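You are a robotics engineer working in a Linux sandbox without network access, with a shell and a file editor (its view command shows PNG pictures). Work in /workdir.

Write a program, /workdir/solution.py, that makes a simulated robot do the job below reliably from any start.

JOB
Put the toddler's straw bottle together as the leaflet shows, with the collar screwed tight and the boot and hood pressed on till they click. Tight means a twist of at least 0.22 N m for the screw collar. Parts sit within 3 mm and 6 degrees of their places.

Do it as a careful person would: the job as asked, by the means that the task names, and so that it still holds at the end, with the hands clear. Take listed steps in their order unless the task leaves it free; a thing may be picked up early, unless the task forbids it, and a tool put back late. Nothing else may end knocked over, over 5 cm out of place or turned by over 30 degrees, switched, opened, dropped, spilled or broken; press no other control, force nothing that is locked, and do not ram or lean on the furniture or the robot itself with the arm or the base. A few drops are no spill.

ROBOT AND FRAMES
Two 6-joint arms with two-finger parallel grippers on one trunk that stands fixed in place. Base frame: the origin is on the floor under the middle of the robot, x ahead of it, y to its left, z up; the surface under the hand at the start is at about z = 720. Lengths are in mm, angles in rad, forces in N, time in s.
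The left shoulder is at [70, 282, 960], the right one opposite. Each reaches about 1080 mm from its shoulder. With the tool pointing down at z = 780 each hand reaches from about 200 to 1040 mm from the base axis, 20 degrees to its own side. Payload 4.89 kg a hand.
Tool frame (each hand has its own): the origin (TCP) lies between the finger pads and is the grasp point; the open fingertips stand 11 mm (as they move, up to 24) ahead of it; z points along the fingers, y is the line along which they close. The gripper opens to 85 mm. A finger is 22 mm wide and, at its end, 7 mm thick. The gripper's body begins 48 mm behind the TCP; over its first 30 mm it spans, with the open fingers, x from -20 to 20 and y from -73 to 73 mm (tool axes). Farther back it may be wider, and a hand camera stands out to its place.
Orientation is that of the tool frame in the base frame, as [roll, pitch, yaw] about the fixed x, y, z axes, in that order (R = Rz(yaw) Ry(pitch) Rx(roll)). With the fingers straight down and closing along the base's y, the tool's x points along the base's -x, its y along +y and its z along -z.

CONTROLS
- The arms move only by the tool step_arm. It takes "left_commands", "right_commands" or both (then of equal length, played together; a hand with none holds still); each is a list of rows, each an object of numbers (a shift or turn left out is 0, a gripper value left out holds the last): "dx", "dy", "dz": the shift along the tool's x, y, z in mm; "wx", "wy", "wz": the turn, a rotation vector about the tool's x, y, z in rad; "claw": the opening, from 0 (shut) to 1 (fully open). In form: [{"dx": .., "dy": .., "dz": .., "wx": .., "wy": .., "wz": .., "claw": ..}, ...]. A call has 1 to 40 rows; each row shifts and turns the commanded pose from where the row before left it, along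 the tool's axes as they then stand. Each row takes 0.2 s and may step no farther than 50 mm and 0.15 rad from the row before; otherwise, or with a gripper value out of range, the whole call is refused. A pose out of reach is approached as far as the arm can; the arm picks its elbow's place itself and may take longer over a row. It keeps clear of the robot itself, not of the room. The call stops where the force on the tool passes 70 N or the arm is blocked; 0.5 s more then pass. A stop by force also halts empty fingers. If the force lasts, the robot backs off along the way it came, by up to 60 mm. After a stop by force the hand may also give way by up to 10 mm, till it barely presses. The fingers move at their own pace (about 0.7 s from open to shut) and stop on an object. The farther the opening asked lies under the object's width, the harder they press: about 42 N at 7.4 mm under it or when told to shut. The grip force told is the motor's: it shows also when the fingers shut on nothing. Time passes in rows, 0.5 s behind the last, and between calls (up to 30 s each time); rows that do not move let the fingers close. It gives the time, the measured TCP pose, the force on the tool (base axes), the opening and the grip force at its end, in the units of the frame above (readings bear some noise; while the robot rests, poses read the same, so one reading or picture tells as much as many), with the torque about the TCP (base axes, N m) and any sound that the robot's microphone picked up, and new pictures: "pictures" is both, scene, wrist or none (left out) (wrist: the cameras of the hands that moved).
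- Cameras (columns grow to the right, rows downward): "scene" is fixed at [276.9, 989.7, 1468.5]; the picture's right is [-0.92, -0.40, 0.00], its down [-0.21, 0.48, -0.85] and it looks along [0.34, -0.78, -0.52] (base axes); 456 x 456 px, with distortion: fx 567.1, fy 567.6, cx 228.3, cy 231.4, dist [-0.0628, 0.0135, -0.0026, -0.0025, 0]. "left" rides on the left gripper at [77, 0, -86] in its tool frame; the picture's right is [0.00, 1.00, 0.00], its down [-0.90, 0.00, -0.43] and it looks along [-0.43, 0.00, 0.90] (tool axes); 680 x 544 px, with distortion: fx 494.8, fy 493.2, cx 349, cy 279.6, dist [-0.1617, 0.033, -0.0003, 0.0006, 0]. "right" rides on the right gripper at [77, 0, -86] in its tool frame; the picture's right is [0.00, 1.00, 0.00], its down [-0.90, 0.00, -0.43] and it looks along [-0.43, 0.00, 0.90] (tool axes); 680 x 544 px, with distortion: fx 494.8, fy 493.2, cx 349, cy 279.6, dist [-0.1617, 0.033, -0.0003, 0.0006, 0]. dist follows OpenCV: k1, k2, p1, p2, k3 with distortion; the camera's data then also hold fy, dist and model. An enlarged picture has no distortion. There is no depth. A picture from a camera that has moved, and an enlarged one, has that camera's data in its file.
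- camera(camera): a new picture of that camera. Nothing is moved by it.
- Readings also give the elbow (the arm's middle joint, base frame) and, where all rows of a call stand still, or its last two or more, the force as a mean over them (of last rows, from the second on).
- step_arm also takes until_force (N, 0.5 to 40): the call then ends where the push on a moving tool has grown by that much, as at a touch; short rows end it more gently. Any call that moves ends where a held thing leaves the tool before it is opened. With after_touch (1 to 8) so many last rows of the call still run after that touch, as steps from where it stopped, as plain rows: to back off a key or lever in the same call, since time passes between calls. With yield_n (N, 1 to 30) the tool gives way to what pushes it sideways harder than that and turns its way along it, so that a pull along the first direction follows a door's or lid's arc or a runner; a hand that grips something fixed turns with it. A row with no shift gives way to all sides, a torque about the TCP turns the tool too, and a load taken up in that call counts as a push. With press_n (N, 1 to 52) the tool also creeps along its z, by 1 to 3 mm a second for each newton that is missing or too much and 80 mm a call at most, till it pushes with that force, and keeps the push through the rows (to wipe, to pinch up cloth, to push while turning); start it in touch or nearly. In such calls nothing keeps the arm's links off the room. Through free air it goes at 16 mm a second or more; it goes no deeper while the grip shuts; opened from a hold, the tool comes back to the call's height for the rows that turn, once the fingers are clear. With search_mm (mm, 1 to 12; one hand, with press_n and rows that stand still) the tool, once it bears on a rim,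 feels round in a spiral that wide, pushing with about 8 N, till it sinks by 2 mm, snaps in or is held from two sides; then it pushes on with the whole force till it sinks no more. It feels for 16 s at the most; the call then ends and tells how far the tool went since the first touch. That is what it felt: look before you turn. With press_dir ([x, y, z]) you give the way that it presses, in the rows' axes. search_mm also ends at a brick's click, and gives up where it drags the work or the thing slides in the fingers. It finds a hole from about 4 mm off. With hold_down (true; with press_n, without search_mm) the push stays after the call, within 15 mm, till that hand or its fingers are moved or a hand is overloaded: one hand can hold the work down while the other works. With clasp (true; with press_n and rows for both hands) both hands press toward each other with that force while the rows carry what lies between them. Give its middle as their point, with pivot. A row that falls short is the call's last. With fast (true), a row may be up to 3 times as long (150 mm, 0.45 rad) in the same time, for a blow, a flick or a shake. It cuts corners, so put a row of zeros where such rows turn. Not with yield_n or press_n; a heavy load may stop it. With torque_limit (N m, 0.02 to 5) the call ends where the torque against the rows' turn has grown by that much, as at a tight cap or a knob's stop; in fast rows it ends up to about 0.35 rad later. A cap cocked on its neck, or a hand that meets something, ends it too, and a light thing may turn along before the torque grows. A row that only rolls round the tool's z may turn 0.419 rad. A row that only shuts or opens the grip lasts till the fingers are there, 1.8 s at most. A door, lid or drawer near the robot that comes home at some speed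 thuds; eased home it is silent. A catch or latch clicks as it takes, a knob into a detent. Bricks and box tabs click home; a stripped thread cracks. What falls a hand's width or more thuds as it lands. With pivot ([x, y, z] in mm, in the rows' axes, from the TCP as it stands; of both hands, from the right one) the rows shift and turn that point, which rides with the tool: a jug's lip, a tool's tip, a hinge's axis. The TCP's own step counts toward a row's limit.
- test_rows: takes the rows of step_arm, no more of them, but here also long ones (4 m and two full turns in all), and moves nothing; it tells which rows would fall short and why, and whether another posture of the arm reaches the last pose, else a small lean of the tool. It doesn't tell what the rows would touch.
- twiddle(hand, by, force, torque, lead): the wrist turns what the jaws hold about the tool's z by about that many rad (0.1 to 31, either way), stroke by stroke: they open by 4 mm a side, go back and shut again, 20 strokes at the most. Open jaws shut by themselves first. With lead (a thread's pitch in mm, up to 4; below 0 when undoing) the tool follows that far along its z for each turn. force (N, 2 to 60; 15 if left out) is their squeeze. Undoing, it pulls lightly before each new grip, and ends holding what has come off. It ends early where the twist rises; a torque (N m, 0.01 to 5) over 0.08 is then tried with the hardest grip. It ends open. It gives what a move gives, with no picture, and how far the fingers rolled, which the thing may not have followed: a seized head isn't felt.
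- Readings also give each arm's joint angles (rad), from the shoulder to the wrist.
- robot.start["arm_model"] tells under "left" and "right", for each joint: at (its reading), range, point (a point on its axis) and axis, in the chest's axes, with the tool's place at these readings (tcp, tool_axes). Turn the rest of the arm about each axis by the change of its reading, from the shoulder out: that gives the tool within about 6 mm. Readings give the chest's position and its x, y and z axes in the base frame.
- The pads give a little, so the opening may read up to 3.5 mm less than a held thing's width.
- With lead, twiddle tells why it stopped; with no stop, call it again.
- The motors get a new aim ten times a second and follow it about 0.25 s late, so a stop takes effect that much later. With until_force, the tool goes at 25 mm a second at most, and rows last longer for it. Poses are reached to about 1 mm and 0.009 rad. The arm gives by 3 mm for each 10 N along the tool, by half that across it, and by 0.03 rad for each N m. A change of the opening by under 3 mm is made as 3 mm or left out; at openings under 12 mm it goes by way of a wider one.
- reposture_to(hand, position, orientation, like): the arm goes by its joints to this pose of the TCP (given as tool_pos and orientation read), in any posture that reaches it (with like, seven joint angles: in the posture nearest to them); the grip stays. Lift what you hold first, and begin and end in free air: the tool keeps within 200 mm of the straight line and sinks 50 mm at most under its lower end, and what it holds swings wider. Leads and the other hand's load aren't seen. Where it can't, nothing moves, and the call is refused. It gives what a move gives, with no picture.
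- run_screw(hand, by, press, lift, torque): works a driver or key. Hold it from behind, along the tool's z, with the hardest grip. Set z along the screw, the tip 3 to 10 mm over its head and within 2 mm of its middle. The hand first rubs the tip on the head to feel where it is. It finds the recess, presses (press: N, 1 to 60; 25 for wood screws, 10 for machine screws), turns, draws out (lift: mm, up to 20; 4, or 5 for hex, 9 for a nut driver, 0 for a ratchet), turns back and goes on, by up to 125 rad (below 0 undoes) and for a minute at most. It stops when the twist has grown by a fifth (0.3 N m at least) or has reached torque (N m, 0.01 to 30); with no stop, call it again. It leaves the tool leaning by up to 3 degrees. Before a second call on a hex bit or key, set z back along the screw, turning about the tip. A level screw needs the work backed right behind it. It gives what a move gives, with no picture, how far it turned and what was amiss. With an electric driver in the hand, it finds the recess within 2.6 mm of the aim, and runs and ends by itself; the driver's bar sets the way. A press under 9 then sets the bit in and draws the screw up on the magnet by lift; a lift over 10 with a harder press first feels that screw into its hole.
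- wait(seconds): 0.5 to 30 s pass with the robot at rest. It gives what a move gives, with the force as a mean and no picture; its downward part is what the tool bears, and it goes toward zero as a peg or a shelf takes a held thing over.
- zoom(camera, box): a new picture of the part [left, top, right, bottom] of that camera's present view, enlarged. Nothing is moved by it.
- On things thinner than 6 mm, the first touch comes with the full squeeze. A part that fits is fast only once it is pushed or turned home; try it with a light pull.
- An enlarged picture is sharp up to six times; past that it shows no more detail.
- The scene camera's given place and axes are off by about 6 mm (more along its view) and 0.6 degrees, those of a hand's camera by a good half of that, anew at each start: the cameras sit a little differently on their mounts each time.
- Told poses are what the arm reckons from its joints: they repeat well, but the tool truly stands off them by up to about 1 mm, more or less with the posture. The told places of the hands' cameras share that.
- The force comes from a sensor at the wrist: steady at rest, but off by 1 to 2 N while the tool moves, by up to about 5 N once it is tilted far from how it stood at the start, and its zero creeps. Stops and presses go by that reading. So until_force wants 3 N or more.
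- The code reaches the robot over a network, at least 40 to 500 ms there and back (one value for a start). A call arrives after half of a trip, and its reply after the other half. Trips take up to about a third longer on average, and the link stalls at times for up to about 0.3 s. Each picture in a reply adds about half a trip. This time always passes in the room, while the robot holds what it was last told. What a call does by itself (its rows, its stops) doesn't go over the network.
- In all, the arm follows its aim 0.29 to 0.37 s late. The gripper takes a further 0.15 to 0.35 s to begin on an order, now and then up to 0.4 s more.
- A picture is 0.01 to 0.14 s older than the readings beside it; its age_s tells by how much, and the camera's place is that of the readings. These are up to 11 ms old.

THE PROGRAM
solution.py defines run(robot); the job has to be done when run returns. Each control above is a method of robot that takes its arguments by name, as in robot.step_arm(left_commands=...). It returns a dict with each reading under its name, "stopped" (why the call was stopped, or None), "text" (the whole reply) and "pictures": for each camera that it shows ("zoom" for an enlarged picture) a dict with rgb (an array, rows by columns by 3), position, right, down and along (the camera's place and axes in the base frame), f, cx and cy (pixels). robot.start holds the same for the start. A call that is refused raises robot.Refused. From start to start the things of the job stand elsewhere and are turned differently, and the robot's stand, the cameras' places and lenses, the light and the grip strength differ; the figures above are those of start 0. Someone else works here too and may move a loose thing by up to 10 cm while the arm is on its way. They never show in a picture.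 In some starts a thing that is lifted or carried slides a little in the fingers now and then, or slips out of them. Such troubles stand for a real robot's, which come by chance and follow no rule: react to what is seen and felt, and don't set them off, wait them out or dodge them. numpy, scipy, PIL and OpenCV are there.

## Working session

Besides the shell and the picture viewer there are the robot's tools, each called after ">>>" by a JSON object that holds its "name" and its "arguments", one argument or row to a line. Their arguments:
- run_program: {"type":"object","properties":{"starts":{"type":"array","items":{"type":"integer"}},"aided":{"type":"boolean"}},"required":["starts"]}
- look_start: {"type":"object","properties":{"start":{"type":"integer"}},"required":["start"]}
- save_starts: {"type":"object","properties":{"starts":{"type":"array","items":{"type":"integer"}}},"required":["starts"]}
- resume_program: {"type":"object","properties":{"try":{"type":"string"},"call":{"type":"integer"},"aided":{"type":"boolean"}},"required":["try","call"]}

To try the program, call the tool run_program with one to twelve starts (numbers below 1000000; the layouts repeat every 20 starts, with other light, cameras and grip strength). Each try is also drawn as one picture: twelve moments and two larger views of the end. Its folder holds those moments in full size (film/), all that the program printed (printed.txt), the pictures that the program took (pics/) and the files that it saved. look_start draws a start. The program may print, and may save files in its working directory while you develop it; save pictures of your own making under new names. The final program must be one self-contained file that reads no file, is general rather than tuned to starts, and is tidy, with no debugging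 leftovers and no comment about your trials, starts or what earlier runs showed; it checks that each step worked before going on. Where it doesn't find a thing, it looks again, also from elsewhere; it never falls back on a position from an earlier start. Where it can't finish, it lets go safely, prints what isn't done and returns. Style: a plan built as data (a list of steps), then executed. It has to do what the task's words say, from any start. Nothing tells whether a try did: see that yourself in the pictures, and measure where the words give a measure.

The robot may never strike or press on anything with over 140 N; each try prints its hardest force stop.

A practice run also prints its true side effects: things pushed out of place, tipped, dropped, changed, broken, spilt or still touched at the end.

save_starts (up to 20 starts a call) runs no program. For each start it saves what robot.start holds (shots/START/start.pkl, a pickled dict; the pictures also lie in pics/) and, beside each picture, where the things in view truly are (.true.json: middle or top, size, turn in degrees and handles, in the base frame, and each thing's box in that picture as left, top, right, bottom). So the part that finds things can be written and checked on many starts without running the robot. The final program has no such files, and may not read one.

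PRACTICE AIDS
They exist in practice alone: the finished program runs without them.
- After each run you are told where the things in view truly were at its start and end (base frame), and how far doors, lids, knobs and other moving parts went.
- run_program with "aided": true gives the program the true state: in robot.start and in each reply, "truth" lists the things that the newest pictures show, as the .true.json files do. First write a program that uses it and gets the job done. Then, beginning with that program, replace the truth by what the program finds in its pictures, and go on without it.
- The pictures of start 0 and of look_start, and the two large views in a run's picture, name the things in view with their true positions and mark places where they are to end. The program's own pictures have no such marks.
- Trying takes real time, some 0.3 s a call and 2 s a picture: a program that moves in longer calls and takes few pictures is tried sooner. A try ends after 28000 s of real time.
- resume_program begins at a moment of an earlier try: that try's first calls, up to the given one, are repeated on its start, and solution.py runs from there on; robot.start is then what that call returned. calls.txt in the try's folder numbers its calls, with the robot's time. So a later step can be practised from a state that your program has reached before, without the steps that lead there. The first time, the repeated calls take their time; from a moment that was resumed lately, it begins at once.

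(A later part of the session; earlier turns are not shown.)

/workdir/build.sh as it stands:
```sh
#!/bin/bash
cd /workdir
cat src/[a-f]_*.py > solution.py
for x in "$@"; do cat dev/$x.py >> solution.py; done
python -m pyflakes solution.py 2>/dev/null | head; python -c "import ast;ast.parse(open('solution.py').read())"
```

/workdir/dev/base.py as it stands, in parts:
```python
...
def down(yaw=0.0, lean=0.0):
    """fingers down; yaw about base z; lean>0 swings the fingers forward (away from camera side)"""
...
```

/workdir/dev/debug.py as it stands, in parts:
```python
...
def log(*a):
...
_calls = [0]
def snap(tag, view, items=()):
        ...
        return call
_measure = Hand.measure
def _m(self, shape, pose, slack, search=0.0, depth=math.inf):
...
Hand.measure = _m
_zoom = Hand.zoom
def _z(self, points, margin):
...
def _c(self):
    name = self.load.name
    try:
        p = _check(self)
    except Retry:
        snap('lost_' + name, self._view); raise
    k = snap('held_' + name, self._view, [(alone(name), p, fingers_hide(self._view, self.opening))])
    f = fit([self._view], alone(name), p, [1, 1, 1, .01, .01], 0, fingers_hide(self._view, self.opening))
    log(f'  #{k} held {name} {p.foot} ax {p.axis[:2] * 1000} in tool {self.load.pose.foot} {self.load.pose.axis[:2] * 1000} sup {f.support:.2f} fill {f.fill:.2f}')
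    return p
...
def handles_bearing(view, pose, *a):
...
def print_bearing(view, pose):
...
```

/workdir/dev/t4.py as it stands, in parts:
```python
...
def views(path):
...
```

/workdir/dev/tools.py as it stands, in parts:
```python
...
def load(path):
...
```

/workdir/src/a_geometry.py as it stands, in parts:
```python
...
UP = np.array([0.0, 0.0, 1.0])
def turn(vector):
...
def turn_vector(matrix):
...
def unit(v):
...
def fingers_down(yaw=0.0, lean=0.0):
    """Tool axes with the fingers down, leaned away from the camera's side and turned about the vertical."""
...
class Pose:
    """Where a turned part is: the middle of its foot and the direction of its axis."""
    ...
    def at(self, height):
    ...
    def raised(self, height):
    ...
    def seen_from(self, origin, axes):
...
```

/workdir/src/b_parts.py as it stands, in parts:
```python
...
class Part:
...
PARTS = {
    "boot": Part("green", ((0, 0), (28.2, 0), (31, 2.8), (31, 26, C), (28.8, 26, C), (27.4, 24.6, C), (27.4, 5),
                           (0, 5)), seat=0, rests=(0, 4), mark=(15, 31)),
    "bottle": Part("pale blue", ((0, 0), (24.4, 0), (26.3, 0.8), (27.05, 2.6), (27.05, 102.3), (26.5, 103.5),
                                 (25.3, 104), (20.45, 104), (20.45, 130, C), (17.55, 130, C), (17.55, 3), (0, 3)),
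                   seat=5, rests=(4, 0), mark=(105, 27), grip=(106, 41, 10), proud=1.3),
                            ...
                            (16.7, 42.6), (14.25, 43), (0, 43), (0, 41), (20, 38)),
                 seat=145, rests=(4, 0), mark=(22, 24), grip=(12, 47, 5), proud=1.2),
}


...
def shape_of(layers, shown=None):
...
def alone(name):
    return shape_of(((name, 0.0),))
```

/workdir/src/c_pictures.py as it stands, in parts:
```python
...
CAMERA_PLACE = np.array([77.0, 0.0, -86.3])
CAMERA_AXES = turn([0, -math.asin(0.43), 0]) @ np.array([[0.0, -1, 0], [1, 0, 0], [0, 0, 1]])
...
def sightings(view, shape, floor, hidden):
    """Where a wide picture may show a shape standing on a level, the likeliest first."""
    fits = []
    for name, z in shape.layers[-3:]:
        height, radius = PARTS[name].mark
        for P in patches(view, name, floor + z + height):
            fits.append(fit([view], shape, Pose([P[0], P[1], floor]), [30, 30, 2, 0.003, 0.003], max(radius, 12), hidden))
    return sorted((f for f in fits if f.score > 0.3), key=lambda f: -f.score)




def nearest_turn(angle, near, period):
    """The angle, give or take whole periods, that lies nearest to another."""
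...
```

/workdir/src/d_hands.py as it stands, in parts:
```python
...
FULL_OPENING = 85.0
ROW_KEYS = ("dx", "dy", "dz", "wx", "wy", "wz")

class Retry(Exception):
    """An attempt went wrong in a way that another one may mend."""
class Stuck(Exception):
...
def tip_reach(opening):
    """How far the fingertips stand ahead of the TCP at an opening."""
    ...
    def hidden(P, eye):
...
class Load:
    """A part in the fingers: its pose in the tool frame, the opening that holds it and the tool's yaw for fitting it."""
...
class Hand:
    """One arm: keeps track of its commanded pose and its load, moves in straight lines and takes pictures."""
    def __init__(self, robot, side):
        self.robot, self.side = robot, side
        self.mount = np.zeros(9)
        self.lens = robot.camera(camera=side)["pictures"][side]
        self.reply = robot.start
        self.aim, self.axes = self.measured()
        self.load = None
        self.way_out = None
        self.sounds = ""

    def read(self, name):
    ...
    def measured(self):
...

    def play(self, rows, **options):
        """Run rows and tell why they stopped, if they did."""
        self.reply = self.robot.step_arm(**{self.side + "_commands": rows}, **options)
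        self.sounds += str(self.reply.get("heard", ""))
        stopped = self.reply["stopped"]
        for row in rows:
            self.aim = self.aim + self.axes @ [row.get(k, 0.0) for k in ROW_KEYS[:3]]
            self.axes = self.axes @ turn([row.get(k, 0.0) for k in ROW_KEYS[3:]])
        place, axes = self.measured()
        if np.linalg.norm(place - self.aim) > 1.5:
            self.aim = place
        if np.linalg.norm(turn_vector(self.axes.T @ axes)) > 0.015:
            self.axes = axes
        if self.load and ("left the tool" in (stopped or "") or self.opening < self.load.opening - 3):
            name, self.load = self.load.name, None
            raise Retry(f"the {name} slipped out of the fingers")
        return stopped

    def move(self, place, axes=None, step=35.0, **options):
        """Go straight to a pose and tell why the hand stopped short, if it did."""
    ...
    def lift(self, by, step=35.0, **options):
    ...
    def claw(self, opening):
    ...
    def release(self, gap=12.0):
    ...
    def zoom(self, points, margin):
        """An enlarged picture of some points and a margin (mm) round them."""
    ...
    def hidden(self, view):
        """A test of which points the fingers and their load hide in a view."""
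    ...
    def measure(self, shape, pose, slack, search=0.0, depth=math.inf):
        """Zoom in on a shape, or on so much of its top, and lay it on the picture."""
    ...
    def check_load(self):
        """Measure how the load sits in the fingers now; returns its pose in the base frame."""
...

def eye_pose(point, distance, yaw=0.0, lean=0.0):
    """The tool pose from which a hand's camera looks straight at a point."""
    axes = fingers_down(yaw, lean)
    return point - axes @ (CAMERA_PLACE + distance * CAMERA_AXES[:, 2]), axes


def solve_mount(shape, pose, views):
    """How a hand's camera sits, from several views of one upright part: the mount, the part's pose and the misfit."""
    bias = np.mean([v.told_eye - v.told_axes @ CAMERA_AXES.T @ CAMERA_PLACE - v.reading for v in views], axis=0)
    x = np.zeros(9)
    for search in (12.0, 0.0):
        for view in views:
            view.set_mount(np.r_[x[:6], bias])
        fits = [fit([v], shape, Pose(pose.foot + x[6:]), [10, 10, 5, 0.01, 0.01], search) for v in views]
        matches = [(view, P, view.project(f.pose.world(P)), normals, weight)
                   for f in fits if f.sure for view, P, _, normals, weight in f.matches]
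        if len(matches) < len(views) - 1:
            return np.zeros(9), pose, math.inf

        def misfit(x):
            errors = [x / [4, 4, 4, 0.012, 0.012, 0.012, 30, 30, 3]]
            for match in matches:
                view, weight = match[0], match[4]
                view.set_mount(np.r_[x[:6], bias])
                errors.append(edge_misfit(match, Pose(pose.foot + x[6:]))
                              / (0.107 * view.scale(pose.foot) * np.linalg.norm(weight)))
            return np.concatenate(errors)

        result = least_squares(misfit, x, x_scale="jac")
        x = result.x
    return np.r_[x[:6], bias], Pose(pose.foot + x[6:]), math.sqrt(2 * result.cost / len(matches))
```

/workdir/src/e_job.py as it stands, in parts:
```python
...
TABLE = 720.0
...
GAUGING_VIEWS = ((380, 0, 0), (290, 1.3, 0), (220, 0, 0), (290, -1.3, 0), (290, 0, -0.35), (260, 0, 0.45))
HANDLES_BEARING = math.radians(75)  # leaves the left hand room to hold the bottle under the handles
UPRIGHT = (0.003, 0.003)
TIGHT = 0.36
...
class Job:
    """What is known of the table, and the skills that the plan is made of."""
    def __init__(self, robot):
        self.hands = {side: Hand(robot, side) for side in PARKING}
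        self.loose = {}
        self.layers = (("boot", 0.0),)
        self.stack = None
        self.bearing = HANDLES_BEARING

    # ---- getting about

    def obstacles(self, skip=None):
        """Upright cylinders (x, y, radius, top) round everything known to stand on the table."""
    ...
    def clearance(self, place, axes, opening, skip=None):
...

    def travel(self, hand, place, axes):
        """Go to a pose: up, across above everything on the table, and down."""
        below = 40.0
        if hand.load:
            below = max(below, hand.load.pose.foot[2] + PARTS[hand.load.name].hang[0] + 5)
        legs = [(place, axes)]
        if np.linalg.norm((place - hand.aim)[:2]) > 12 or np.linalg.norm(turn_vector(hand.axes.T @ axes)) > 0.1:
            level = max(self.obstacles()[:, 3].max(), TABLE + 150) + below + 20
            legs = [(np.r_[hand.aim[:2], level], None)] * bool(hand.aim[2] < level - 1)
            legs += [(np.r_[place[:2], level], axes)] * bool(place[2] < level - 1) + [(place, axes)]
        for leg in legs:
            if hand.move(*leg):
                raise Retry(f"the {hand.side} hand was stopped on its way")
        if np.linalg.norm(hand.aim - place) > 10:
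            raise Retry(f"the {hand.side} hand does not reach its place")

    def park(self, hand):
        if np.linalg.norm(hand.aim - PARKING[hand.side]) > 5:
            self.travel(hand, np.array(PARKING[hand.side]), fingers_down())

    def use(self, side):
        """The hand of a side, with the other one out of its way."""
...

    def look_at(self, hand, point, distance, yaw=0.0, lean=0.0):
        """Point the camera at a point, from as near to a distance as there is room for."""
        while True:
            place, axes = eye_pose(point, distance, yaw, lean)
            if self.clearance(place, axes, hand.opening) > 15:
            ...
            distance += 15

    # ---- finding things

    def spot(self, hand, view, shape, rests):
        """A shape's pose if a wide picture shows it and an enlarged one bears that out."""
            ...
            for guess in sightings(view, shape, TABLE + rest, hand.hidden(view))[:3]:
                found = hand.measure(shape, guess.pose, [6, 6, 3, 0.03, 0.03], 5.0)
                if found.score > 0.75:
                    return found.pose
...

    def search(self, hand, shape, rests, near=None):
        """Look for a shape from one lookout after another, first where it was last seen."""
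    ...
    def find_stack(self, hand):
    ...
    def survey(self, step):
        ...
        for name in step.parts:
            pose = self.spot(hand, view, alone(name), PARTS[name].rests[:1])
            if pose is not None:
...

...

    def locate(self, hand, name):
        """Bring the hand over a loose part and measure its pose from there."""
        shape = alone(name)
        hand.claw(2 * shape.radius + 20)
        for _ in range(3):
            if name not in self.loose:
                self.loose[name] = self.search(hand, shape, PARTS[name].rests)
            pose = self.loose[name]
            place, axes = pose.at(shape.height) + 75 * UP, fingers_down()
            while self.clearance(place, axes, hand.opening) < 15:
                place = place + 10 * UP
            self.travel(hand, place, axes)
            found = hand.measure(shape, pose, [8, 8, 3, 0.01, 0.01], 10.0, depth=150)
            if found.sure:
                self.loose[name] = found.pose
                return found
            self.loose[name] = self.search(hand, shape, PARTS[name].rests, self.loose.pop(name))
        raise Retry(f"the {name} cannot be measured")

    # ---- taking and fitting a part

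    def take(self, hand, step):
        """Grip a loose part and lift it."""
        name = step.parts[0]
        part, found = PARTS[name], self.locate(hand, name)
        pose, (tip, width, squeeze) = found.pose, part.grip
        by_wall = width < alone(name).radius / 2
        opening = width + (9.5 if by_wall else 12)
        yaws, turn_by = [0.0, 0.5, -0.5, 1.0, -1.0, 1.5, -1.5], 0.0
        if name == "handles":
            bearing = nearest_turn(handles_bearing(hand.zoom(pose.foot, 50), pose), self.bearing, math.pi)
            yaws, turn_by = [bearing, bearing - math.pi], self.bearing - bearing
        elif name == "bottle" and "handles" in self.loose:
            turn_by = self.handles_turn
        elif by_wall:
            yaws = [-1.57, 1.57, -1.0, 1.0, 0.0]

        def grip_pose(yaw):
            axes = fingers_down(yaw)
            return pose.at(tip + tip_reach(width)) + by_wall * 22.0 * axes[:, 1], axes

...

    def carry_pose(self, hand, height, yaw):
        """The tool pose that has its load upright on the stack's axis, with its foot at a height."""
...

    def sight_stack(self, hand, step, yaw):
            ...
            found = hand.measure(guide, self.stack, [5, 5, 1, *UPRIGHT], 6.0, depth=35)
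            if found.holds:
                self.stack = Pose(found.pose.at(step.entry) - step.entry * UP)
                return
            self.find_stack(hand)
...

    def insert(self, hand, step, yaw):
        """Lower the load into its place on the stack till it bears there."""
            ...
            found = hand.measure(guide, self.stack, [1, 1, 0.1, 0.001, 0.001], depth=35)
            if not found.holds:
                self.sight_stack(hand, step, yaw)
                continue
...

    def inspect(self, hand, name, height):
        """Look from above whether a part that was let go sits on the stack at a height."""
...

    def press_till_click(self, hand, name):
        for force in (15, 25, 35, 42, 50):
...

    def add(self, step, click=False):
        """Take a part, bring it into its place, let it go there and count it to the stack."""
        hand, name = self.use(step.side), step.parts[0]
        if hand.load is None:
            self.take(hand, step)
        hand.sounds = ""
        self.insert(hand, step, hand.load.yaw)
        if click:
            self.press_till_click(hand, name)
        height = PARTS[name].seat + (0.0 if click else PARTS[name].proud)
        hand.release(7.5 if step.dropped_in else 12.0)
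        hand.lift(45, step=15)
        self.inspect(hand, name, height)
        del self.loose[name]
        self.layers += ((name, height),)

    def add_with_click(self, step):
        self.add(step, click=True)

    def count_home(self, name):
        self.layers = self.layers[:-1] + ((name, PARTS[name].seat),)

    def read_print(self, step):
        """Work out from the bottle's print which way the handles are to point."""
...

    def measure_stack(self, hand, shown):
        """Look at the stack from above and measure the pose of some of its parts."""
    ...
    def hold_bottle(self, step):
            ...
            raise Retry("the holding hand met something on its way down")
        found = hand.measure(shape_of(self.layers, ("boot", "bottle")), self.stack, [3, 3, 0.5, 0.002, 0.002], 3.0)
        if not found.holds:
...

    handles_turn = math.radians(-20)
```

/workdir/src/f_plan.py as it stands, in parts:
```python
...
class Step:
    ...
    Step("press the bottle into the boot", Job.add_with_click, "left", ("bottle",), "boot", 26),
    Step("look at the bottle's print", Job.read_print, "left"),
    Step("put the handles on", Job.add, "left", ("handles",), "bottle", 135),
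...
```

```bash
cd /workdir; python - <<'E'
s=open('src/c_pictures.py').read()
s=s.replace('''    for name, z in shape.layers[-3:]:
''','''    for name, z in [layer for layer in shape.layers if layer[0] in shape.shown][-3:]:
''').replace('''            fits.append(fit([view], shape, Pose([P[0], P[1], floor]), [30, 30, 2, 0.003, 0.003], max(radius, 12), hidden))''',
'''            guess = Pose([P[0], P[1], floor])
            fits.append(fit([view], shape, guess, [30, 30, 0.2, 0.003, 0.003], max(radius, 12), hidden))''')
open('src/c_pictures.py','w').write(s)
s=open('src/b_parts.py').read()
s=s.replace('''proud=1.2),
}''','''proud=1.2),
    "stand": Part("white", ((0, 0), (8, 0), (8, 42), (0, 42)), seat=0, rests=(4,), mark=(40, 8)),
}''')
s=s.replace('''    return shape_of(((name, 0.0),))
''','''    return shape_of(((name, 0.0),))


def standing(name):
    """A loose part as it stands on its tray: the straw has its foot in a stand."""
    return shape_of((("stand", 0.0), (name, 0.0)), (name,)) if name == "straw" else alone(name)
''')
open('src/b_parts.py','w').write(s)
s=open('src/d_hands.py').read()
s=s.replace('''        self.mount = np.zeros(9)
        self.lens''','''        self.base = np.array(robot.start["chest position"], float) + robot.start["arm_model"][side]["point"][0]
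        self.mount = np.zeros(9)
        self.lens''')
s=s.replace('''    def play(self, rows''','''    def reaches(self, place, axes):
        """Whether the arm reaches a pose with its elbow still a little bent."""
        wrist = place - WRIST_TO_TOOL * axes[:, 2] - self.base
        out = math.sqrt(max(wrist[0] ** 2 + wrist[1] ** 2 - WRIST_OFFSET ** 2, 1.0))
        bearing = math.atan2(wrist[1], wrist[0]) + math.copysign(math.atan2(WRIST_OFFSET, out), self.base[1])
        ahead = np.array([math.cos(bearing), math.sin(bearing), 0.0])
        link = WRIST_LINK * unit(np.cross(axes[:, 2], np.cross(UP, ahead)))
        return np.linalg.norm(out * ahead + wrist[2] * UP - link) < ARM_LENGTH - 10

    def homeward(self, point):
        """The level direction from a point to the arm's base."""
        return unit((self.base - point) * [1, 1, 0])

    def drawn_in(self, place, axes):
        """The nearest pose on the way to the arm's base that it reaches."""
        steps = (place + k * self.homeward(place) for k in range(0, 400, 5))
        return next((p for p in steps if self.reaches(p, axes)), place), axes

    def play(self, rows''')
s=s.replace('''ROW_KEYS =''','''ARM_LENGTH, WRIST_OFFSET, WRIST_LINK, WRIST_TO_TOOL = 817.0, 134.0, 100.0, 242.0
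ROW_KEYS =''',1)
open('src/d_hands.py','w').write(s)
E
python - <<'E'
s=open('/workdir/src/e_job.py').read()
def sub(a,b,new):
    global s
    i=s.index(a); j=s.index(b,i); s=s[:i]+new+s[j:]
s=s.replace('''HANDLES_BEARING = math.radians(75)  # leaves the left hand room to hold the bottle under the handles''',
'''HANDLES_BEARING = math.radians(84)  # give or take 0.42, this lets the left hand hold the bottle under the handles''')
sub('    def travel(','    def park(','''    def travel(self, hand, place, axes):
        """Go to a pose: up, across above everything on the table, and down."""
        if not hand.reaches(place, axes):
            raise Retry(f"the {hand.side} hand does not reach its place")
        below = 40.0
        if hand.load:
            below = max(below, hand.load.pose.foot[2] + PARTS[hand.load.name].hang[0] + 5)
        legs = [(place, axes)]
        if np.linalg.norm((place - hand.aim)[:2]) > 12 or np.linalg.norm(turn_vector(hand.axes.T @ axes)) > 0.1:
            level = max(self.obstacles()[:, 3].max(), TABLE + 150) + below + 20
            corners = ((hand.aim, hand.axes), (place, axes))
            legs = [hand.drawn_in(np.r_[p[:2], level], a) for p, a in corners if p[2] < level - 1] + legs
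        for leg in legs:
            if hand.move(*leg):
                raise Retry(f"the {hand.side} hand was stopped on its way")
        if np.linalg.norm(hand.aim - place) > 10:
            raise Retry(f"the {hand.side} hand fell short of its place")

''')
sub('    def look_at(','    # ---- finding','''    def viewpoint(self, hand, point, distance, yaw=0.0, lean=0.0):
        """A tool pose that points the camera at a point, as nearly as asked as there is room and reach for."""
        for tip in np.arange(0.0, 0.9, 0.05):
            swing = turn(tip * np.cross(UP, hand.homeward(point)))
            for farther in range(0, 200, 15):
                place, axes = (swing @ a for a in eye_pose(distance + farther, yaw, lean))
                if self.clearance(point + place, axes, hand.opening) > 15:
                    break
            if hand.reaches(point + place, axes):
                break
        return point + place, axes

    def look_at(self, hand, point, distance, yaw=0.0, lean=0.0):
        self.travel(hand, *self.viewpoint(hand, point, distance, yaw, lean))

''')
s=s.replace('''guess.pose, [6, 6, 3, 0.03, 0.03], 5.0)
                if found.score > 0.75:''','''guess.pose, [6, 6, 2, 0.03, 0.03], 5.0)
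                if found.sure:''')
s=s.replace('pose = self.spot(hand, view, alone(name), PARTS','pose = self.spot(hand, view, standing(name), PARTS')
sub('    def locate(','    def carry_pose(','''    def locate(self, hand, name):
        """Bring the hand over a loose part and measure its pose from there."""
        shape = standing(name)
        hand.claw(2 * shape.radius + 20)
        for _ in range(3):
            if name not in self.loose:
                self.loose[name] = self.search(hand, shape, PARTS[name].rests)
            pose = self.loose[name]
            self.look_at(hand, pose.at(shape.height), 180)
            found = hand.measure(shape, pose, [8, 8, 2, 0.01, 0.01], 10.0)
            if found.sure:
                self.loose[name] = found.pose
                return found.pose
            self.loose[name] = self.search(hand, shape, PARTS[name].rests, self.loose.pop(name))
        raise Retry(f"the {name} cannot be measured")

    # ---- taking and fitting a part

    def grip(self, hand, name, pose, yaws, skip):
        """Shut the fingers on an upright part, at the first of some yaws that has room; returns that yaw."""
        tip, width, squeeze = PARTS[name].grip
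        by_wall = name == "ring"
        opening = width + (9.5 if by_wall else 12.0)
        grips = []
        for yaw in yaws:
            for lean in (0.0, 0.15, 0.3):
                axes = fingers_down(yaw, lean)
                place = pose.at(tip + 11 * math.sin(lean)) - tip_reach(width) * axes[:, 2] + by_wall * 22.0 * axes[:, 1]
                if hand.reaches(place + 60 * UP, axes):
                    grips.append((min(self.clearance(place, axes, opening, skip), 20.0) - lean, yaw, place, axes))
                    break
        if not grips:
            raise Retry(f"the {name} is out of reach")
        grips.sort(key=lambda grip: -grip[0])
        grips = [grip for grip in grips if grip[0] > min(grips[0][0], 10.0) - 1]
        _, yaw, place, axes = grips[self.blocked % len(grips)]
        hand.claw(opening)
        clear = np.r_[place[:2], pose.at(alone(name).height)[2] + tip_reach(opening) + 12]
        self.travel(hand, clear + 15 * UP, axes)
        if hand.move(place + 4 * by_wall * UP, step=8, until_force=5):
            self.blocked += 1
            raise Retry(f"the fingers met something on their way to the {name}")
        if by_wall:
            hand.move(place - 2.5 * UP, step=1, until_force=3)
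        hand.claw(width - squeeze)
        if abs(hand.opening - width) > 3.2:
            raise Retry(f"the fingers did not shut on the {name}")
        hand.load = Load(name, pose.seen_from(*hand.measured()), hand.opening, yaw)
        return yaw

    def take(self, hand, name):
        """Find a loose part, grip it and lift it off its tray."""
        pose = self.locate(hand, name)
        if name == "handles":
            bearing = nearest_turn(handles_bearing(hand.zoom(pose.foot, 50), pose), self.bearing, math.pi)
            self.grip(hand, name, pose, (bearing, bearing - math.pi), name)
            hand.load.yaw += self.bearing - bearing
        else:
            self.grip(hand, name, pose, (-1.57, 1.57, -1.0, 1.0, 0.0) if name == "ring" else YAWS, name)
        hand.lift(6, step=2)
        hand.lift(max(30.0, PARTS[name].hang[0] + 10, 45.0 * (name == "straw")), step=15)
        hand.check_load()

''')
s=s.replace('UPRIGHT = (','YAWS = (0.0, 0.5, -0.5, 1.0, -1.0, 1.5, -1.5)\nUPRIGHT = (')
s=s.replace('''        self.bearing = HANDLES_BEARING

''','''        self.bearing = HANDLES_BEARING
        self.blocked = 0

''')
sub('    def inspect(','    def press_till','''    def inspect(self, hand, step, seat):
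        """Look from above at a part that was let go on the stack; returns how far it stands over its place."""
        name = step.parts[0]
        height = alone(name).height
        top = max(shape_of(self.layers).height, seat + height)
        hand.move(self.stack.at(top + 70), step=15)
        hand.claw(72)
        view = hand.zoom([self.stack.at(max(seat, seat + height - 35)), self.stack.at(seat + height + 15)],
                         alone(name).radius + 9)
        tries = []
        for over in (0, 6, 12, 18):
            shape = shape_of(self.layers + ((name, seat + over),), (name,))
            tries.append((fit([view], shape, self.stack, [2, 2, 3, 0.04, 0.04], 3.0, hand.hidden(view)), over))
            if tries[-1][0].score > 0.88:
                break
        found, over = max(tries, key=lambda t: t[0].score)
        if not found.sure:
            raise Retry(f"the {name} does not show in its place")
        self.loose[name] = found.pose.raised(seat + over)
        error = self.loose[name].at(height) - self.stack.at(seat + height)
        if np.linalg.norm(error[:2]) > 2.5 or found.pose.tilt > 0.08:
            raise Retry(f"the {name} sits askew")
        return error[2]

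    def ease_down(self, hand, name):
        """Push a ring that hangs on the neck's thread down with the tips of both fingers."""
        hand.claw(45)
        tips = self.stack.at(PARTS[name].seat + alone(name).height + tip_reach(45))
        hand.move(tips + 24 * UP, step=15)
        hand.move(tips - UP, step=2, until_force=8)
        hand.lift(45, step=15)

''')
sub('    def add(self','    def add_with_click','''    def add(self, step, click=False):
        """Take a part, bring it into its place, let it go there and count it to the stack."""
        hand, name = self.use(step.side), step.parts[0]
        if hand.load is None:
            self.take(hand, name)
        hand.sounds = ""
        self.insert(hand, step, hand.load.yaw)
        if click:
            self.press_till_click(hand, name)
        seat = PARTS[name].seat + (0.0 if click else PARTS[name].proud)
        hand.release(7.5 if step.dropped_in else 12.0)
        hand.lift(45, step=15)
        over = self.inspect(hand, step, seat)
        if over > 2.2 and step.dropped_in:
            self.ease_down(hand, name)
            over = self.inspect(hand, step, seat)
        if abs(over) > 2.2:
            raise Retry(f"the {name} is not down in its place")
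        del self.loose[name]
        self.layers += ((name, seat),)

''')
sub('    def read_print(','    def measure_stack(','''    def read_print(self, hand):
        """Work out from the bottle's print which way the handles are to point."""
        bottle = self.stack.raised(PARTS["bottle"].seat)
        self.look_at(hand, bottle.at(65), 330, 0.0, 0.5)
        bearing = print_bearing(hand.zoom(bottle.at(65), 35), bottle)
        self.bearing = HANDLES_BEARING if bearing is None else nearest_turn(bearing, HANDLES_BEARING, math.pi / 2)

    def work_place(self):
        """The free place nearest to the stack over which both hands have reach to spare."""
        def suits(foot):
            return all(hand.reaches(foot + [25, 0, 365], fingers_down()) for hand in self.hands.values())

        if suits(self.stack.foot):
            return self.stack.foot
        others = self.obstacles(skip="stack")
        places = self.stack.foot + np.mgrid[-250:100:10, -200:200:10, 0:1].reshape(3, -1).T
        room = (np.linalg.norm(places[:, None, :2] - others[:, :2], axis=-1) - others[:, 2]).min(1)
        cost = np.linalg.norm(places - self.stack.foot, axis=1) + 10 * (105 - room).clip(0)
        return next(place for place in places[np.argsort(cost)] if suits(place))

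    def set_bottle_right(self, step):
        """Move and turn the bottle, if the hands could not work on it as it stands."""
        hand = self.use(step.side)
        self.stack = Pose(self.measure_stack(hand, ("bottle",)).at(120) - 120 * UP)
        self.read_print(hand)
        place, turn_by = self.work_place(), HANDLES_BEARING - self.bearing
        if np.linalg.norm(place - self.stack.foot) < 15 and abs(turn_by) < 0.42:
            return
        yaw = self.grip(hand, "bottle", self.stack.raised(PARTS["bottle"].seat), YAWS, "stack")
        hand.lift(18, step=6)
        shift = (place - self.stack.foot) * [1, 1, 0]
        self.stack = Pose(place)
        if hand.move(hand.aim + shift, fingers_down(yaw + turn_by), step=12, until_force=5):
            raise Retry("the bottle met something on its way")
        hand.lift(-30, step=2, until_force=3.5)
        hand.release()
        hand.lift(45, step=15)
        self.set_bottle_right(step)

''')
s=s.replace('''        if not found.holds:
            raise Retry("the bottle does not show ahead''','''        if found.score < 0.42:
            raise Retry("the bottle does not show ahead''').replace('self.stack, [3, 3, 0.5, 0.002, 0.002], 3.0)','self.stack, [1, 1, 0.5, 0.002, 0.002], 3.0)')
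s=s.replace('''            if found.sure:
                return found.pose
            self.find_stack(hand)''','''            if found.holds:
                return found.pose
            self.find_stack(hand)''')
s=s.replace('''
    handles_turn = math.radians(-20)
''','')
open('/workdir/src/e_job.py','w').write(s)
s=open('/workdir/src/d_hands.py').read()
sub('def eye_pose','def solve_mount','''def eye_pose(distance, yaw, lean):
    """The tool pose from which a hand's camera looks straight at the origin."""
    axes = fingers_down(yaw, lean)
    return -axes @ (CAMERA_PLACE + distance * CAMERA_AXES[:, 2]), axes


''')
open('/workdir/src/d_hands.py','w').write(s)
s=open('/workdir/src/f_plan.py').read()
s=s.replace('''Step("look at the bottle's print", Job.read_print, "left")''','''Step("set the bottle right for both hands", Job.set_bottle_right, "left")''')
open('/workdir/src/f_plan.py','w').write(s)
s=open('/workdir/dev/debug.py').read()
sub('_measure = Hand.measure','_zoom = Hand.zoom','''_fit = fit
import sys
def fit(views, shape, pose, slack, search=0.0, hidden=None):
    f = _fit(views, shape, pose, slack, search, hidden); caller = sys._getframe(1).f_code.co_name
    if caller in ('measure', 'inspect'):
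        name = '+'.join(shape.shown)[:20]
        k = snap('see_' + name, views[0], [(shape, f.pose, hidden)]); top = max(p[:, 1].max() for p in shape.shown.values())
        log(f'  #{k} c{_calls[0]} {caller[:4]} {name} {f.pose.foot} dtop {f.pose.at(top) - pose.at(top)} ax {f.pose.axis[:2] * 1000} sup {f.support:.2f} fill {f.fill:.2f}')
    return f
''')
s=s.replace("log(f'  #{k} held","log(f'  #{k} c{_calls[0]} held")
open('/workdir/dev/debug.py','w').write(s)
E
./build.sh debug
```

```text
(no output)
```

>>> {"name": "run_program", "arguments": {
  "starts": [6,7,9]
}}

```text
start 6: the program ran to its end; ended at 702 s after 401 calls; force stops 0; side effects: none; picture: runs/023_start6/film.png
truly, at the start (base frame, mm): bottle boot middle [644.0, 69.0, 733.0], turned 115.0 degrees; handle ring middle [802.0, 257.0, 760.0], turned -86.0 degrees; neck ring middle [680.0, 213.0, 734.0], turned 4.0 degrees; straw disc middle [665.0, -96.0, 736.0], turned 0.0 degrees; valve straw middle [825.0, -187.0, 795.0], turned 0.0 degrees; drinking spout middle [665.0, -186.0, 745.0], turned 0.0 degrees; toddler bottle middle [672.0, 307.0, 789.0], turned -86.0 degrees; screw collar middle [745.0, -96.0, 740.0], turned 0.0 degrees; spout hood middle [827.0, -102.0, 745.0], turned 0.0 degrees; lid parts tray middle [745.0, -141.0, 742.0], turned -90.0 degrees; straw bottle tray middle [736.0, 262.0, 756.0], turned -86.0 degrees
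truly, at the end (base frame, mm): bottle boot middle [644.0, 71.0, 733.0], turned 114.0 degrees; handle ring middle [644.0, 71.0, 803.0], turned -87.0 degrees; neck ring middle [644.0, 71.0, 837.0], turned 0.0 degrees; straw disc middle [644.0, 70.0, 856.0], turned -8.0 degrees; toddler bottle middle [644.0, 71.0, 790.0], turned -86.0 degrees; screw collar middle [644.0, 71.0, 855.0], turned -6.0 degrees; spout hood middle [644.0, 71.0, 887.0], turned 0.0 degrees
c167 put the disc in: the fingers did not shut on the disc
c399 The bottle is put together.

start 7: the program ran to its end; ended at 579 s after 389 calls; force stops 0; side effects: none; picture: runs/023_start7/film.png
truly, at the start (base frame, mm): bottle boot middle [730.0, 126.0, 733.0], turned -113.0 degrees; handle ring middle [840.0, 312.0, 760.0], turned -79.0 degrees; neck ring middle [724.0, 254.0, 734.0], turned 11.0 degrees; straw disc middle [691.0, -45.0, 736.0], turned -2.0 degrees; valve straw middle [848.0, -140.0, 795.0], turned -2.0 degrees; drinking spout middle [688.0, -135.0, 745.0], turned -2.0 degrees; toddler bottle middle [706.0, 347.0, 789.0], turned -79.0 degrees; screw collar middle [771.0, -48.0, 740.0], turned -2.0 degrees; spout hood middle [853.0, -55.0, 745.0], turned -2.0 degrees; straw bottle tray middle [774.0, 310.0, 756.0], turned -79.0 degrees; lid parts tray middle [770.0, -93.0, 742.0], turned -92.0 degrees
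truly, at the end (base frame, mm): bottle boot middle [690.0, 88.0, 733.0], turned -131.0 degrees; handle ring middle [690.0, 88.0, 803.0], turned -92.0 degrees; neck ring middle [690.0, 88.0, 837.0], turned 11.0 degrees; straw disc middle [690.0, 88.0, 856.0], turned -4.0 degrees; drinking spout middle [690.0, 88.0, 879.0], turned -8.0 degrees; toddler bottle middle [690.0, 88.0, 790.0], turned -97.0 degrees; screw collar middle [690.0, 88.0, 855.0], turned -7.0 degrees; spout hood middle [690.0, 88.0, 887.0], turned -2.0 degrees
c387 The bottle is put together.

start 9: the program ran to its end; ended at 607 s after 402 calls; force stops 0; side effects: none; picture: runs/023_start9/film.png
truly, at the start (base frame, mm): bottle boot middle [743.0, 102.0, 733.0], turned 152.0 degrees; handle ring middle [846.0, 318.0, 760.0], turned -85.0 degrees; neck ring middle [725.0, 272.0, 734.0], turned 5.0 degrees; straw disc middle [707.0, -35.0, 736.0], turned -2.0 degrees; valve straw middle [864.0, -130.0, 795.0], turned -2.0 degrees; drinking spout middle [704.0, -125.0, 745.0], turned -2.0 degrees; toddler bottle middle [717.0, 367.0, 789.0], turned -85.0 degrees; screw collar middle [787.0, -37.0, 740.0], turned -2.0 degrees; spout hood middle [869.0, -45.0, 745.0], turned -2.0 degrees; straw bottle tray middle [781.0, 322.0, 756.0], turned -85.0 degrees; lid parts tray middle [785.0, -82.0, 742.0], turned -92.0 degrees
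truly, at the end (base frame, mm): bottle boot middle [685.0, 92.0, 733.0], turned 139.0 degrees; handle ring middle [685.0, 92.0, 803.0], turned -95.0 degrees; neck ring middle [685.0, 92.0, 837.0], turned 6.0 degrees; straw disc middle [686.0, 92.0, 855.0], turned -4.0 degrees; valve straw middle [686.0, 92.0, 809.0], turned -3.0 degrees; drinking spout middle [686.0, 92.0, 879.0], turned -12.0 degrees; toddler bottle middle [686.0, 92.0, 790.0], turned -98.0 degrees; screw collar middle [686.0, 92.0, 855.0], turned -10.0 degrees; spout hood middle [686.0, 92.0, 886.0], turned -2.0 degrees
c400 The bottle is put together.
```

```bash
cd /workdir; for r in 023_start6 023_start7 023_start9; do echo == $r; grep -h "bearing\|insp \|snap\|press_n': 8" runs/$r/log.txt | sed 's/ o\[[^]]*\]//' | cut -c1-140; sed -n '/== screw/,/== let/p' runs/$r/log.txt | tail -14 | grep -o "Mz[^ ]*" | tr '\n' ' '; done
```

```text
== 023_start6
  c87 t135.3 l n8 {'press_n': 25} p[645.9, 69.3, 853.3] F[-2.8, 3.6, 23.3] Mz-0.03 w40.8  snap
  #14 c92 insp bottle [644.62  69.27 720.46] dtop [0.83 0.49 0.16] ax [1.12 1.1 ] sup 0.94 fill 0.82
  print bearing 4.788681666310032
  handles bearing -85.9889812356394
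  #23 c127 insp handles [645.7   69.27 720.41] dtop [0.26 0.25 0.35] ax [-2.33  2.89] sup 0.97 fill 0.96
  #29 c157 insp ring [645.06  70.43 720.57] dtop [0.25 0.26 0.07] ax [-0.17 -3.13] sup 0.91 fill 0.94
  #38 c201 insp disc [644.65  68.63 720.26] dtop [ 0.24 -0.1   0.25] ax [1.29 2.03] sup 0.99 fill 1.00
  #44 c225 insp straw [644.61  68.37 720.23] dtop [ 0.12 -0.03  0.22] ax [-0.55  0.83] sup 1.00 fill 0.82
  c246 t399.5 r n12 {'press_n': 8.0} p[641.9, 70.1, 887.9] F[-1.4, -1.7, 8.2] Mz0.02 w23.5  
  #50 c251 insp spout [640.54  69.12 722.34] dtop [-0.92  0.37  0.73] ax [8.86 1.03] sup 0.98 fill 0.94
  #59 c291 insp collar [643.44  69.53 720.18] dtop [ 1.19 -0.02 -1.7 ] ax [ 1.09 -0.72] sup 0.95 fill 0.99
  handles bearing -87.9660447292585
  #73 c391 insp hood [644.58  70.21 720.2 ] dtop [0.9  0.37 0.21] ax [-0.48  1.1 ] sup 1.00 fill 0.92
  c398 t694.4 r n8 {'press_n': 15} p[644.5, 70.4, 931.8] F[-1.6, -1.8, 13.9] Mz0.02 w0.0  snap
Mz-0.1 Mz0.13 Mz0.14 Mz0.17 Mz0.17 Mz0.19 Mz0.25 Mz0.25 Mz0.32 Mz0.42 Mz0.38 Mz0.01 Mz0.0 == 023_start7
  c88 t106.7 l n8 {'press_n': 25} p[731.0, 126.0, 854.1] F[-3.6, 4.0, 24.8] Mz-0.03 w39.9  snap
  #15 c93 insp bottle [731.09 126.24 720.98] dtop [ 1.08 -0.09 -0.06] ax [1.6  1.12] sup 0.97 fill 0.85
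  print bearing 12.057808750822025
  print bearing -5.938196953643913
  handles bearing -81.92839495244776
  #26 c146 insp handles [691.49  87.02 721.03] dtop [-0.11  0.36  0.06] ax [-1.14  0.78] sup 0.97 fill 0.96
  #32 c175 insp ring [692.42  87.54 721.27] dtop [1.1  0.2  0.02] ax [-1.7  -3.12] sup 0.88 fill 0.94
  #33 c175 insp ring [688.27  85.95 718.65] dtop [ 0.67  1.48 -2.68] ax [28.22 20.06] sup 0.85 fill 0.79
  #34 c175 insp ring [692.31  83.42 718.67] dtop [ 0.83  1.6  -2.69] ax [-2.7  39.32] sup 0.72 fill 0.57
  #35 c175 insp ring [691.27  82.12 716.76] dtop [ 0.41 -2.39 -4.51] ax [ 1.98 18.  ] sup 0.67 fill 0.15
  #41 c204 insp disc [691.51  85.42 721.4 ] dtop [ 0.43 -0.17  0.1 ] ax [1.28 4.51] sup 0.97 fill 1.00
  #47 c228 insp straw [690.96  85.55 720.76] dtop [-0.51 -0.23 -0.34] ax [1.38 1.84] sup 0.98 fill 0.81
  #53 c253 insp spout [690.76  85.83 721.26] dtop [-0.11  0.31 -0.2 ] ax [0.92 1.98] sup 0.98 fill 1.00
  #59 c278 insp collar [689.62  86.44 721.38] dtop [-1.15  0.05  0.13] ax [ 1.68 -0.69] sup 0.93 fill 1.00
  handles bearing 89.5223773381274
  #73 c377 insp hood [690.59  87.66 721.55] dtop [-0.42  0.34  0.3 ] ax [-3.22  0.12] sup 1.00 fill 0.92
  c386 t572.5 r n8 {'press_n': 35} p[691.0, 87.8, 932.3] F[-0.8, -1.5, 35.1] Mz0.02 w0.0  snap
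Mz0.01 Mz-0.14 Mz0.16 Mz0.16 Mz0.18 Mz0.18 Mz0.25 Mz0.27 Mz0.3 Mz0.37 Mz0.4 Mz0.01 Mz-0.03 == 023_start9
  c90 t111.8 l n8 {'press_n': 35} p[742.5, 102.0, 852.1] F[-4.5, 2.7, 32.7] Mz-0.01 w40.7  snap
  #15 c95 insp bottle [743.4  102.33 720.93] dtop [ 1.13 -0.25  0.23] ax [1.64 1.43] sup 0.94 fill 0.81
  print bearing 7.930138070125071
  print bearing -6.866655945983091
  handles bearing -86.44737227767736
  #26 c148 insp handles [685.54  92.53 721.16] dtop [0.46 0.34 0.15] ax [-3.3 -2.7] sup 0.95 fill 0.94
  #32 c177 insp ring [685.18  93.37 721.34] dtop [0.77 0.28 0.08] ax [ 5.49 -2.  ] sup 0.77 fill 0.89
  #33 c177 insp ring [682.56  91.36 718.54] dtop [ 0.39  1.47 -2.78] ax [23.17 23.7 ] sup 0.80 fill 0.77
  #34 c177 insp ring [684.27  88.65 718.53] dtop [ 0.77  1.65 -2.87] ax [11.98 44.64] sup 0.70 fill 0.57
  #35 c177 insp ring [684.71  87.86 716.94] dtop [ 0.15 -2.16 -4.34] ax [ 3.64 20.63] sup 0.65 fill 0.18
  #36 c184 insp ring [685.18  93.31 721.34] dtop [0.37 0.24 0.09] ax [ 2.12 -1.91] sup 0.85 fill 0.92
  #37 c184 insp ring [682.86  90.87 718.55] dtop [-0.01  1.4  -2.76] ax [17.57 27.01] sup 0.83 fill 0.77
  #38 c184 insp ring [686.66  88.68 718.22] dtop [ 0.42  1.51 -3.16] ax [-8.92 43.36] sup 0.74 fill 0.54
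  #39 c184 insp ring [686.51  91.33 718.48] dtop [-0.19 -1.43 -2.78] ax [-11.89   0.65] sup 0.59 fill 0.16
  #45 c213 insp disc [685.18  91.1  720.85] dtop [ 0.37  0.13 -0.21] ax [2.13 2.41] sup 0.96 fill 1.00
  #51 c237 insp straw [684.01  92.18 720.21] dtop [-0.62  0.14 -0.38] ax [ 4.22 -0.91] sup 1.00 fill 0.78
  #57 c262 insp spout [683.36  91.25 720.57] dtop [-0.38 -0.23 -0.33] ax [2.41 1.86] sup 0.94 fill 1.00
  c283 t386.6 r n12 {'press_n': 8.0} p[683.5, 91.7, 876.9] F[0.8, -0.6, 8.8] Mz0.03 w52.0  
  #63 c288 insp collar [684.64  91.63 720.76] dtop [ 1.77 -0.19 -0.53] ax [ 4.57 -0.04] sup 0.95 fill 1.00
  handles bearing 85.9257601829776
  #77 c391 insp hood [685.22  90.93 720.84] dtop [0.25 0.02 0.11] ax [-0.31  0.86] sup 1.00 fill 0.90
  c399 t600.0 r n8 {'press_n': 25} p[685.0, 91.6, 931.3] F[-3.3, -2.6, 25.3] Mz0.04 w0.0  snap
Mz0.14 Mz0.19 Mz0.18 Mz0.18 Mz0.25 Mz0.24 Mz0.28 Mz0.3 Mz0.37 Mz0.43 Mz0.45 Mz0.02 Mz0.0 
```

>>> {"name": "run_program", "arguments": {
  "starts": [11,12,13,14,15,16]
}}

```text
start 11: the program ran to its end; ended at 629 s after 374 calls; force stops 0; side effects: none; picture: runs/024_start11/film.png
truly, at the start (base frame, mm): bottle boot middle [643.0, -21.0, 733.0], turned 45.0 degrees; handle ring middle [822.0, 181.0, 760.0], turned -85.0 degrees; neck ring middle [701.0, 134.0, 734.0], turned 5.0 degrees; straw disc middle [669.0, -146.0, 736.0], turned 0.0 degrees; valve straw middle [828.0, -236.0, 795.0], turned 0.0 degrees; drinking spout middle [668.0, -236.0, 745.0], turned 0.0 degrees; toddler bottle middle [692.0, 229.0, 789.0], turned -85.0 degrees; screw collar middle [749.0, -146.0, 740.0], turned 0.0 degrees; spout hood middle [831.0, -151.0, 745.0], turned 0.0 degrees; straw bottle tray middle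 [756.0, 185.0, 756.0], turned -85.0 degrees; lid parts tray middle [749.0, -191.0, 742.0], turned -90.0 degrees
truly, at the end (base frame, mm): bottle boot middle [645.0, -23.0, 733.0], turned 44.0 degrees; handle ring middle [645.0, -23.0, 803.0], turned -82.0 degrees; neck ring middle [645.0, -23.0, 837.0], turned 7.0 degrees; straw disc middle [646.0, -23.0, 855.0], turned -3.0 degrees; toddler bottle middle [645.0, -23.0, 790.0], turned -85.0 degrees; screw collar middle [645.0, -23.0, 855.0], turned -8.0 degrees; spout hood middle [645.0, -23.0, 886.0], turned 0.0 degrees
c372 The bottle is put together.

start 12: the program ran to its end; ended at 552 s after 424 calls; force stops 0; side effects: none; picture: runs/024_start12/film.png
truly, at the start (base frame, mm): bottle boot middle [597.0, 79.0, 733.0], turned 151.0 degrees; handle ring middle [766.0, 291.0, 760.0], turned -77.0 degrees; neck ring middle [652.0, 228.0, 734.0], turned 13.0 degrees; straw disc middle [616.0, -75.0, 736.0], turned 3.0 degrees; valve straw middle [781.0, -156.0, 795.0], turned 3.0 degrees; drinking spout middle [621.0, -164.0, 745.0], turned 3.0 degrees; toddler bottle middle [631.0, 321.0, 789.0], turned -77.0 degrees; screw collar middle [696.0, -70.0, 740.0], turned 3.0 degrees; spout hood middle [778.0, -71.0, 745.0], turned 3.0 degrees; straw bottle tray middle [700.0, 286.0, 756.0], turned -77.0 degrees; lid parts tray middle [698.0, -115.0, 742.0], turned -87.0 degrees; straw bottle leaflet middle [960.0, 92.0, 853.0], turned -90.0 degrees
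truly, at the end (base frame, mm): bottle boot middle [597.0, 81.0, 733.0], turned 152.0 degrees; handle ring middle [597.0, 82.0, 803.0], turned -72.0 degrees; neck ring middle [597.0, 82.0, 837.0], turned 12.0 degrees; straw disc middle [597.0, 81.0, 856.0], turned 5.0 degrees; toddler bottle middle [597.0, 81.0, 790.0], turned -76.0 degrees; screw collar middle [597.0, 81.0, 863.0], turned 3.0 degrees; spout hood middle [778.0, -71.0, 745.0], turned 3.0 degrees; lid parts tray middle [698.0, -115.0, 742.0], turned -87.0 degrees; straw bottle leaflet middle [960.0, 92.0, 853.0], turned -90.0 degrees; straw bottle tray middle [700.0, 286.0, 756.0], turned -77.0 degrees
c235 put the straw in: the straw does not go into its place
c267 put the straw in: the straw does not go into its place
c347 put the collar on: the collar does not show in its place
c424 Stopped: the collar is nowhere to be seen. Not done: put the collar on; hold the bottle; screw the collar tight; let the bottle go; put the hood on; press the hood till it clicks.

start 13: the program ran to its end; ended at 585 s after 373 calls; force stops 0; side effects: none; picture: runs/024_start13/film.png
truly, at the start (base frame, mm): bottle boot middle [704.0, -21.0, 733.0], turned 38.0 degrees; handle ring middle [813.0, 208.0, 760.0], turned -82.0 degrees; neck ring middle [694.0, 157.0, 734.0], turned 8.0 degrees; straw disc middle [657.0, -168.0, 736.0], turned 3.0 degrees; valve straw middle [822.0, -249.0, 795.0], turned 3.0 degrees; drinking spout middle [663.0, -258.0, 745.0], turned 3.0 degrees; toddler bottle middle [681.0, 251.0, 789.0], turned -82.0 degrees; screw collar middle [737.0, -164.0, 740.0], turned 3.0 degrees; spout hood middle [819.0, -164.0, 745.0], turned 3.0 degrees; lid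 parts tray middle [740.0, -208.0, 742.0], turned -87.0 degrees; straw bottle tray middle [747.0, 209.0, 756.0], turned -82.0 degrees
truly, at the end (base frame, mm): bottle boot middle [705.0, -21.0, 733.0], turned 38.0 degrees; handle ring middle [704.0, -20.0, 803.0], turned -78.0 degrees; neck ring middle [705.0, -21.0, 837.0], turned 5.0 degrees; toddler bottle middle [705.0, -21.0, 790.0], turned -81.0 degrees; screw collar middle [705.0, -21.0, 855.0], turned -3.0 degrees; spout hood middle [705.0, -21.0, 887.0], turned 3.0 degrees
c371 The bottle is put together.

start 14: the program ran to its end; ended at 599 s after 373 calls; force stops 0; side effects: none; picture: runs/024_start14/film.png
truly, at the start (base frame, mm): bottle boot middle [658.0, -21.0, 733.0], turned -171.0 degrees; handle ring middle [809.0, 208.0, 760.0], turned -89.0 degrees; neck ring middle [685.0, 171.0, 734.0], turned 1.0 degrees; straw disc middle [669.0, -141.0, 736.0], turned -6.0 degrees; valve straw middle [820.0, -247.0, 795.0], turned -6.0 degrees; drinking spout middle [661.0, -231.0, 745.0], turned -6.0 degrees; toddler bottle middle [683.0, 265.0, 789.0], turned -89.0 degrees; screw collar middle [749.0, -149.0, 740.0], turned -6.0 degrees; spout hood middle [830.0, -162.0, 745.0], turned -6.0 degrees; straw bottle tray middle [744.0, 217.0, 756.0], turned -89.0 degrees; lid parts tray middle [745.0, -194.0, 742.0], turned -96.0 degrees
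truly, at the end (base frame, mm): bottle boot middle [659.0, -22.0, 733.0], turned -172.0 degrees; handle ring middle [658.0, -22.0, 803.0], turned -94.0 degrees; neck ring middle [659.0, -22.0, 837.0], turned 1.0 degrees; straw disc middle [659.0, -22.0, 856.0], turned -5.0 degrees; toddler bottle middle [659.0, -22.0, 790.0], turned -89.0 degrees; screw collar middle [659.0, -22.0, 855.0], turned -13.0 degrees; spout hood middle [659.0, -22.0, 887.0], turned -6.0 degrees
c371 The bottle is put together.

start 15: the program ran to its end; ended at 261 s after 203 calls; force stops 0; side effects: sippy straw is still touched; picture: runs/024_start15/film.png
truly, at the start (base frame, mm): bottle boot middle [743.0, 33.0, 733.0], turned 166.0 degrees; handle ring middle [879.0, 262.0, 760.0], turned -85.0 degrees; neck ring middle [758.0, 216.0, 734.0], turned 5.0 degrees; straw disc middle [714.0, -117.0, 736.0], turned -2.0 degrees; valve straw middle [871.0, -213.0, 795.0], turned -2.0 degrees; drinking spout middle [711.0, -207.0, 745.0], turned -2.0 degrees; toddler bottle middle [749.0, 311.0, 789.0], turned -85.0 degrees; screw collar middle [794.0, -120.0, 740.0], turned -2.0 degrees; spout hood middle [876.0, -128.0, 745.0], turned -2.0 degrees; straw bottle tray middle [813.0, 266.0, 756.0], turned -85.0 degrees; lid parts tray middle [792.0, -165.0, 742.0], turned -92.0 degrees
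truly, at the end (base frame, mm): bottle boot middle [744.0, 33.0, 733.0], turned 166.0 degrees; handle ring middle [743.0, 33.0, 803.0], turned -80.0 degrees; neck ring middle [745.0, 33.0, 837.0], turned 0.0 degrees; straw disc middle [744.0, 34.0, 856.0], turned -1.0 degrees; valve straw middle [870.0, -212.0, 976.0], turned -2.0 degrees; drinking spout middle [711.0, -207.0, 745.0], turned -2.0 degrees; toddler bottle middle [744.0, 33.0, 790.0], turned -82.0 degrees; screw collar middle [794.0, -120.0, 740.0], turned -2.0 degrees; spout hood middle [876.0, -128.0, 745.0], turned -2.0 degrees; lid parts tray middle [792.0, -165.0, 742.0], turned -92.0 degrees; straw bottle leaflet middle [1067.0, 51.0, 853.0], turned -90.0 degrees
c198 put the straw in: the right hand does not reach its place
c199 put the straw in: the right hand does not reach its place
c200 put the straw in: the right hand does not reach its place
c201 put the straw in: the right hand does not reach its place
c202 put the straw in: the right hand does not reach its place
c203 put the straw in: the right hand does not reach its place
c203 Stopped: too many attempts failed. Not done: put the straw in; put the spout on; put the collar on; hold the bottle; screw the collar tight; let the bottle go; put the hood on; press the hood till it clicks.

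start 16: the program ran to its end; ended at 604 s after 372 calls; force stops 0; side effects: none; picture: runs/024_start16/film.png
truly, at the start (base frame, mm): bottle boot middle [654.0, 14.0, 733.0], turned 162.0 degrees; handle ring middle [816.0, 188.0, 760.0], turned -85.0 degrees; neck ring middle [694.0, 142.0, 734.0], turned 5.0 degrees; straw disc middle [665.0, -160.0, 736.0], turned 8.0 degrees; valve straw middle [836.0, -227.0, 795.0], turned 8.0 degrees; drinking spout middle [678.0, -249.0, 745.0], turned 8.0 degrees; toddler bottle middle [686.0, 237.0, 789.0], turned -85.0 degrees; screw collar middle [744.0, -149.0, 740.0], turned 8.0 degrees; spout hood middle [826.0, -142.0, 745.0], turned 8.0 degrees; straw bottle tray middle [750.0, 192.0, 756.0], turned -85.0 degrees; lid parts tray middle [751.0, -193.0, 742.0], turned -82.0 degrees; straw bottle leaflet middle [1004.0, 37.0, 853.0], turned -91.0 degrees
truly, at the end (base frame, mm): bottle boot middle [655.0, 15.0, 733.0], turned 163.0 degrees; handle ring middle [654.0, 15.0, 803.0], turned -83.0 degrees; neck ring middle [654.0, 14.0, 837.0], turned 0.0 degrees; toddler bottle middle [655.0, 15.0, 790.0], turned -84.0 degrees; screw collar middle [655.0, 15.0, 855.0], turned 2.0 degrees; spout hood middle [655.0, 15.0, 886.0], turned 8.0 degrees
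c370 The bottle is put together.
```

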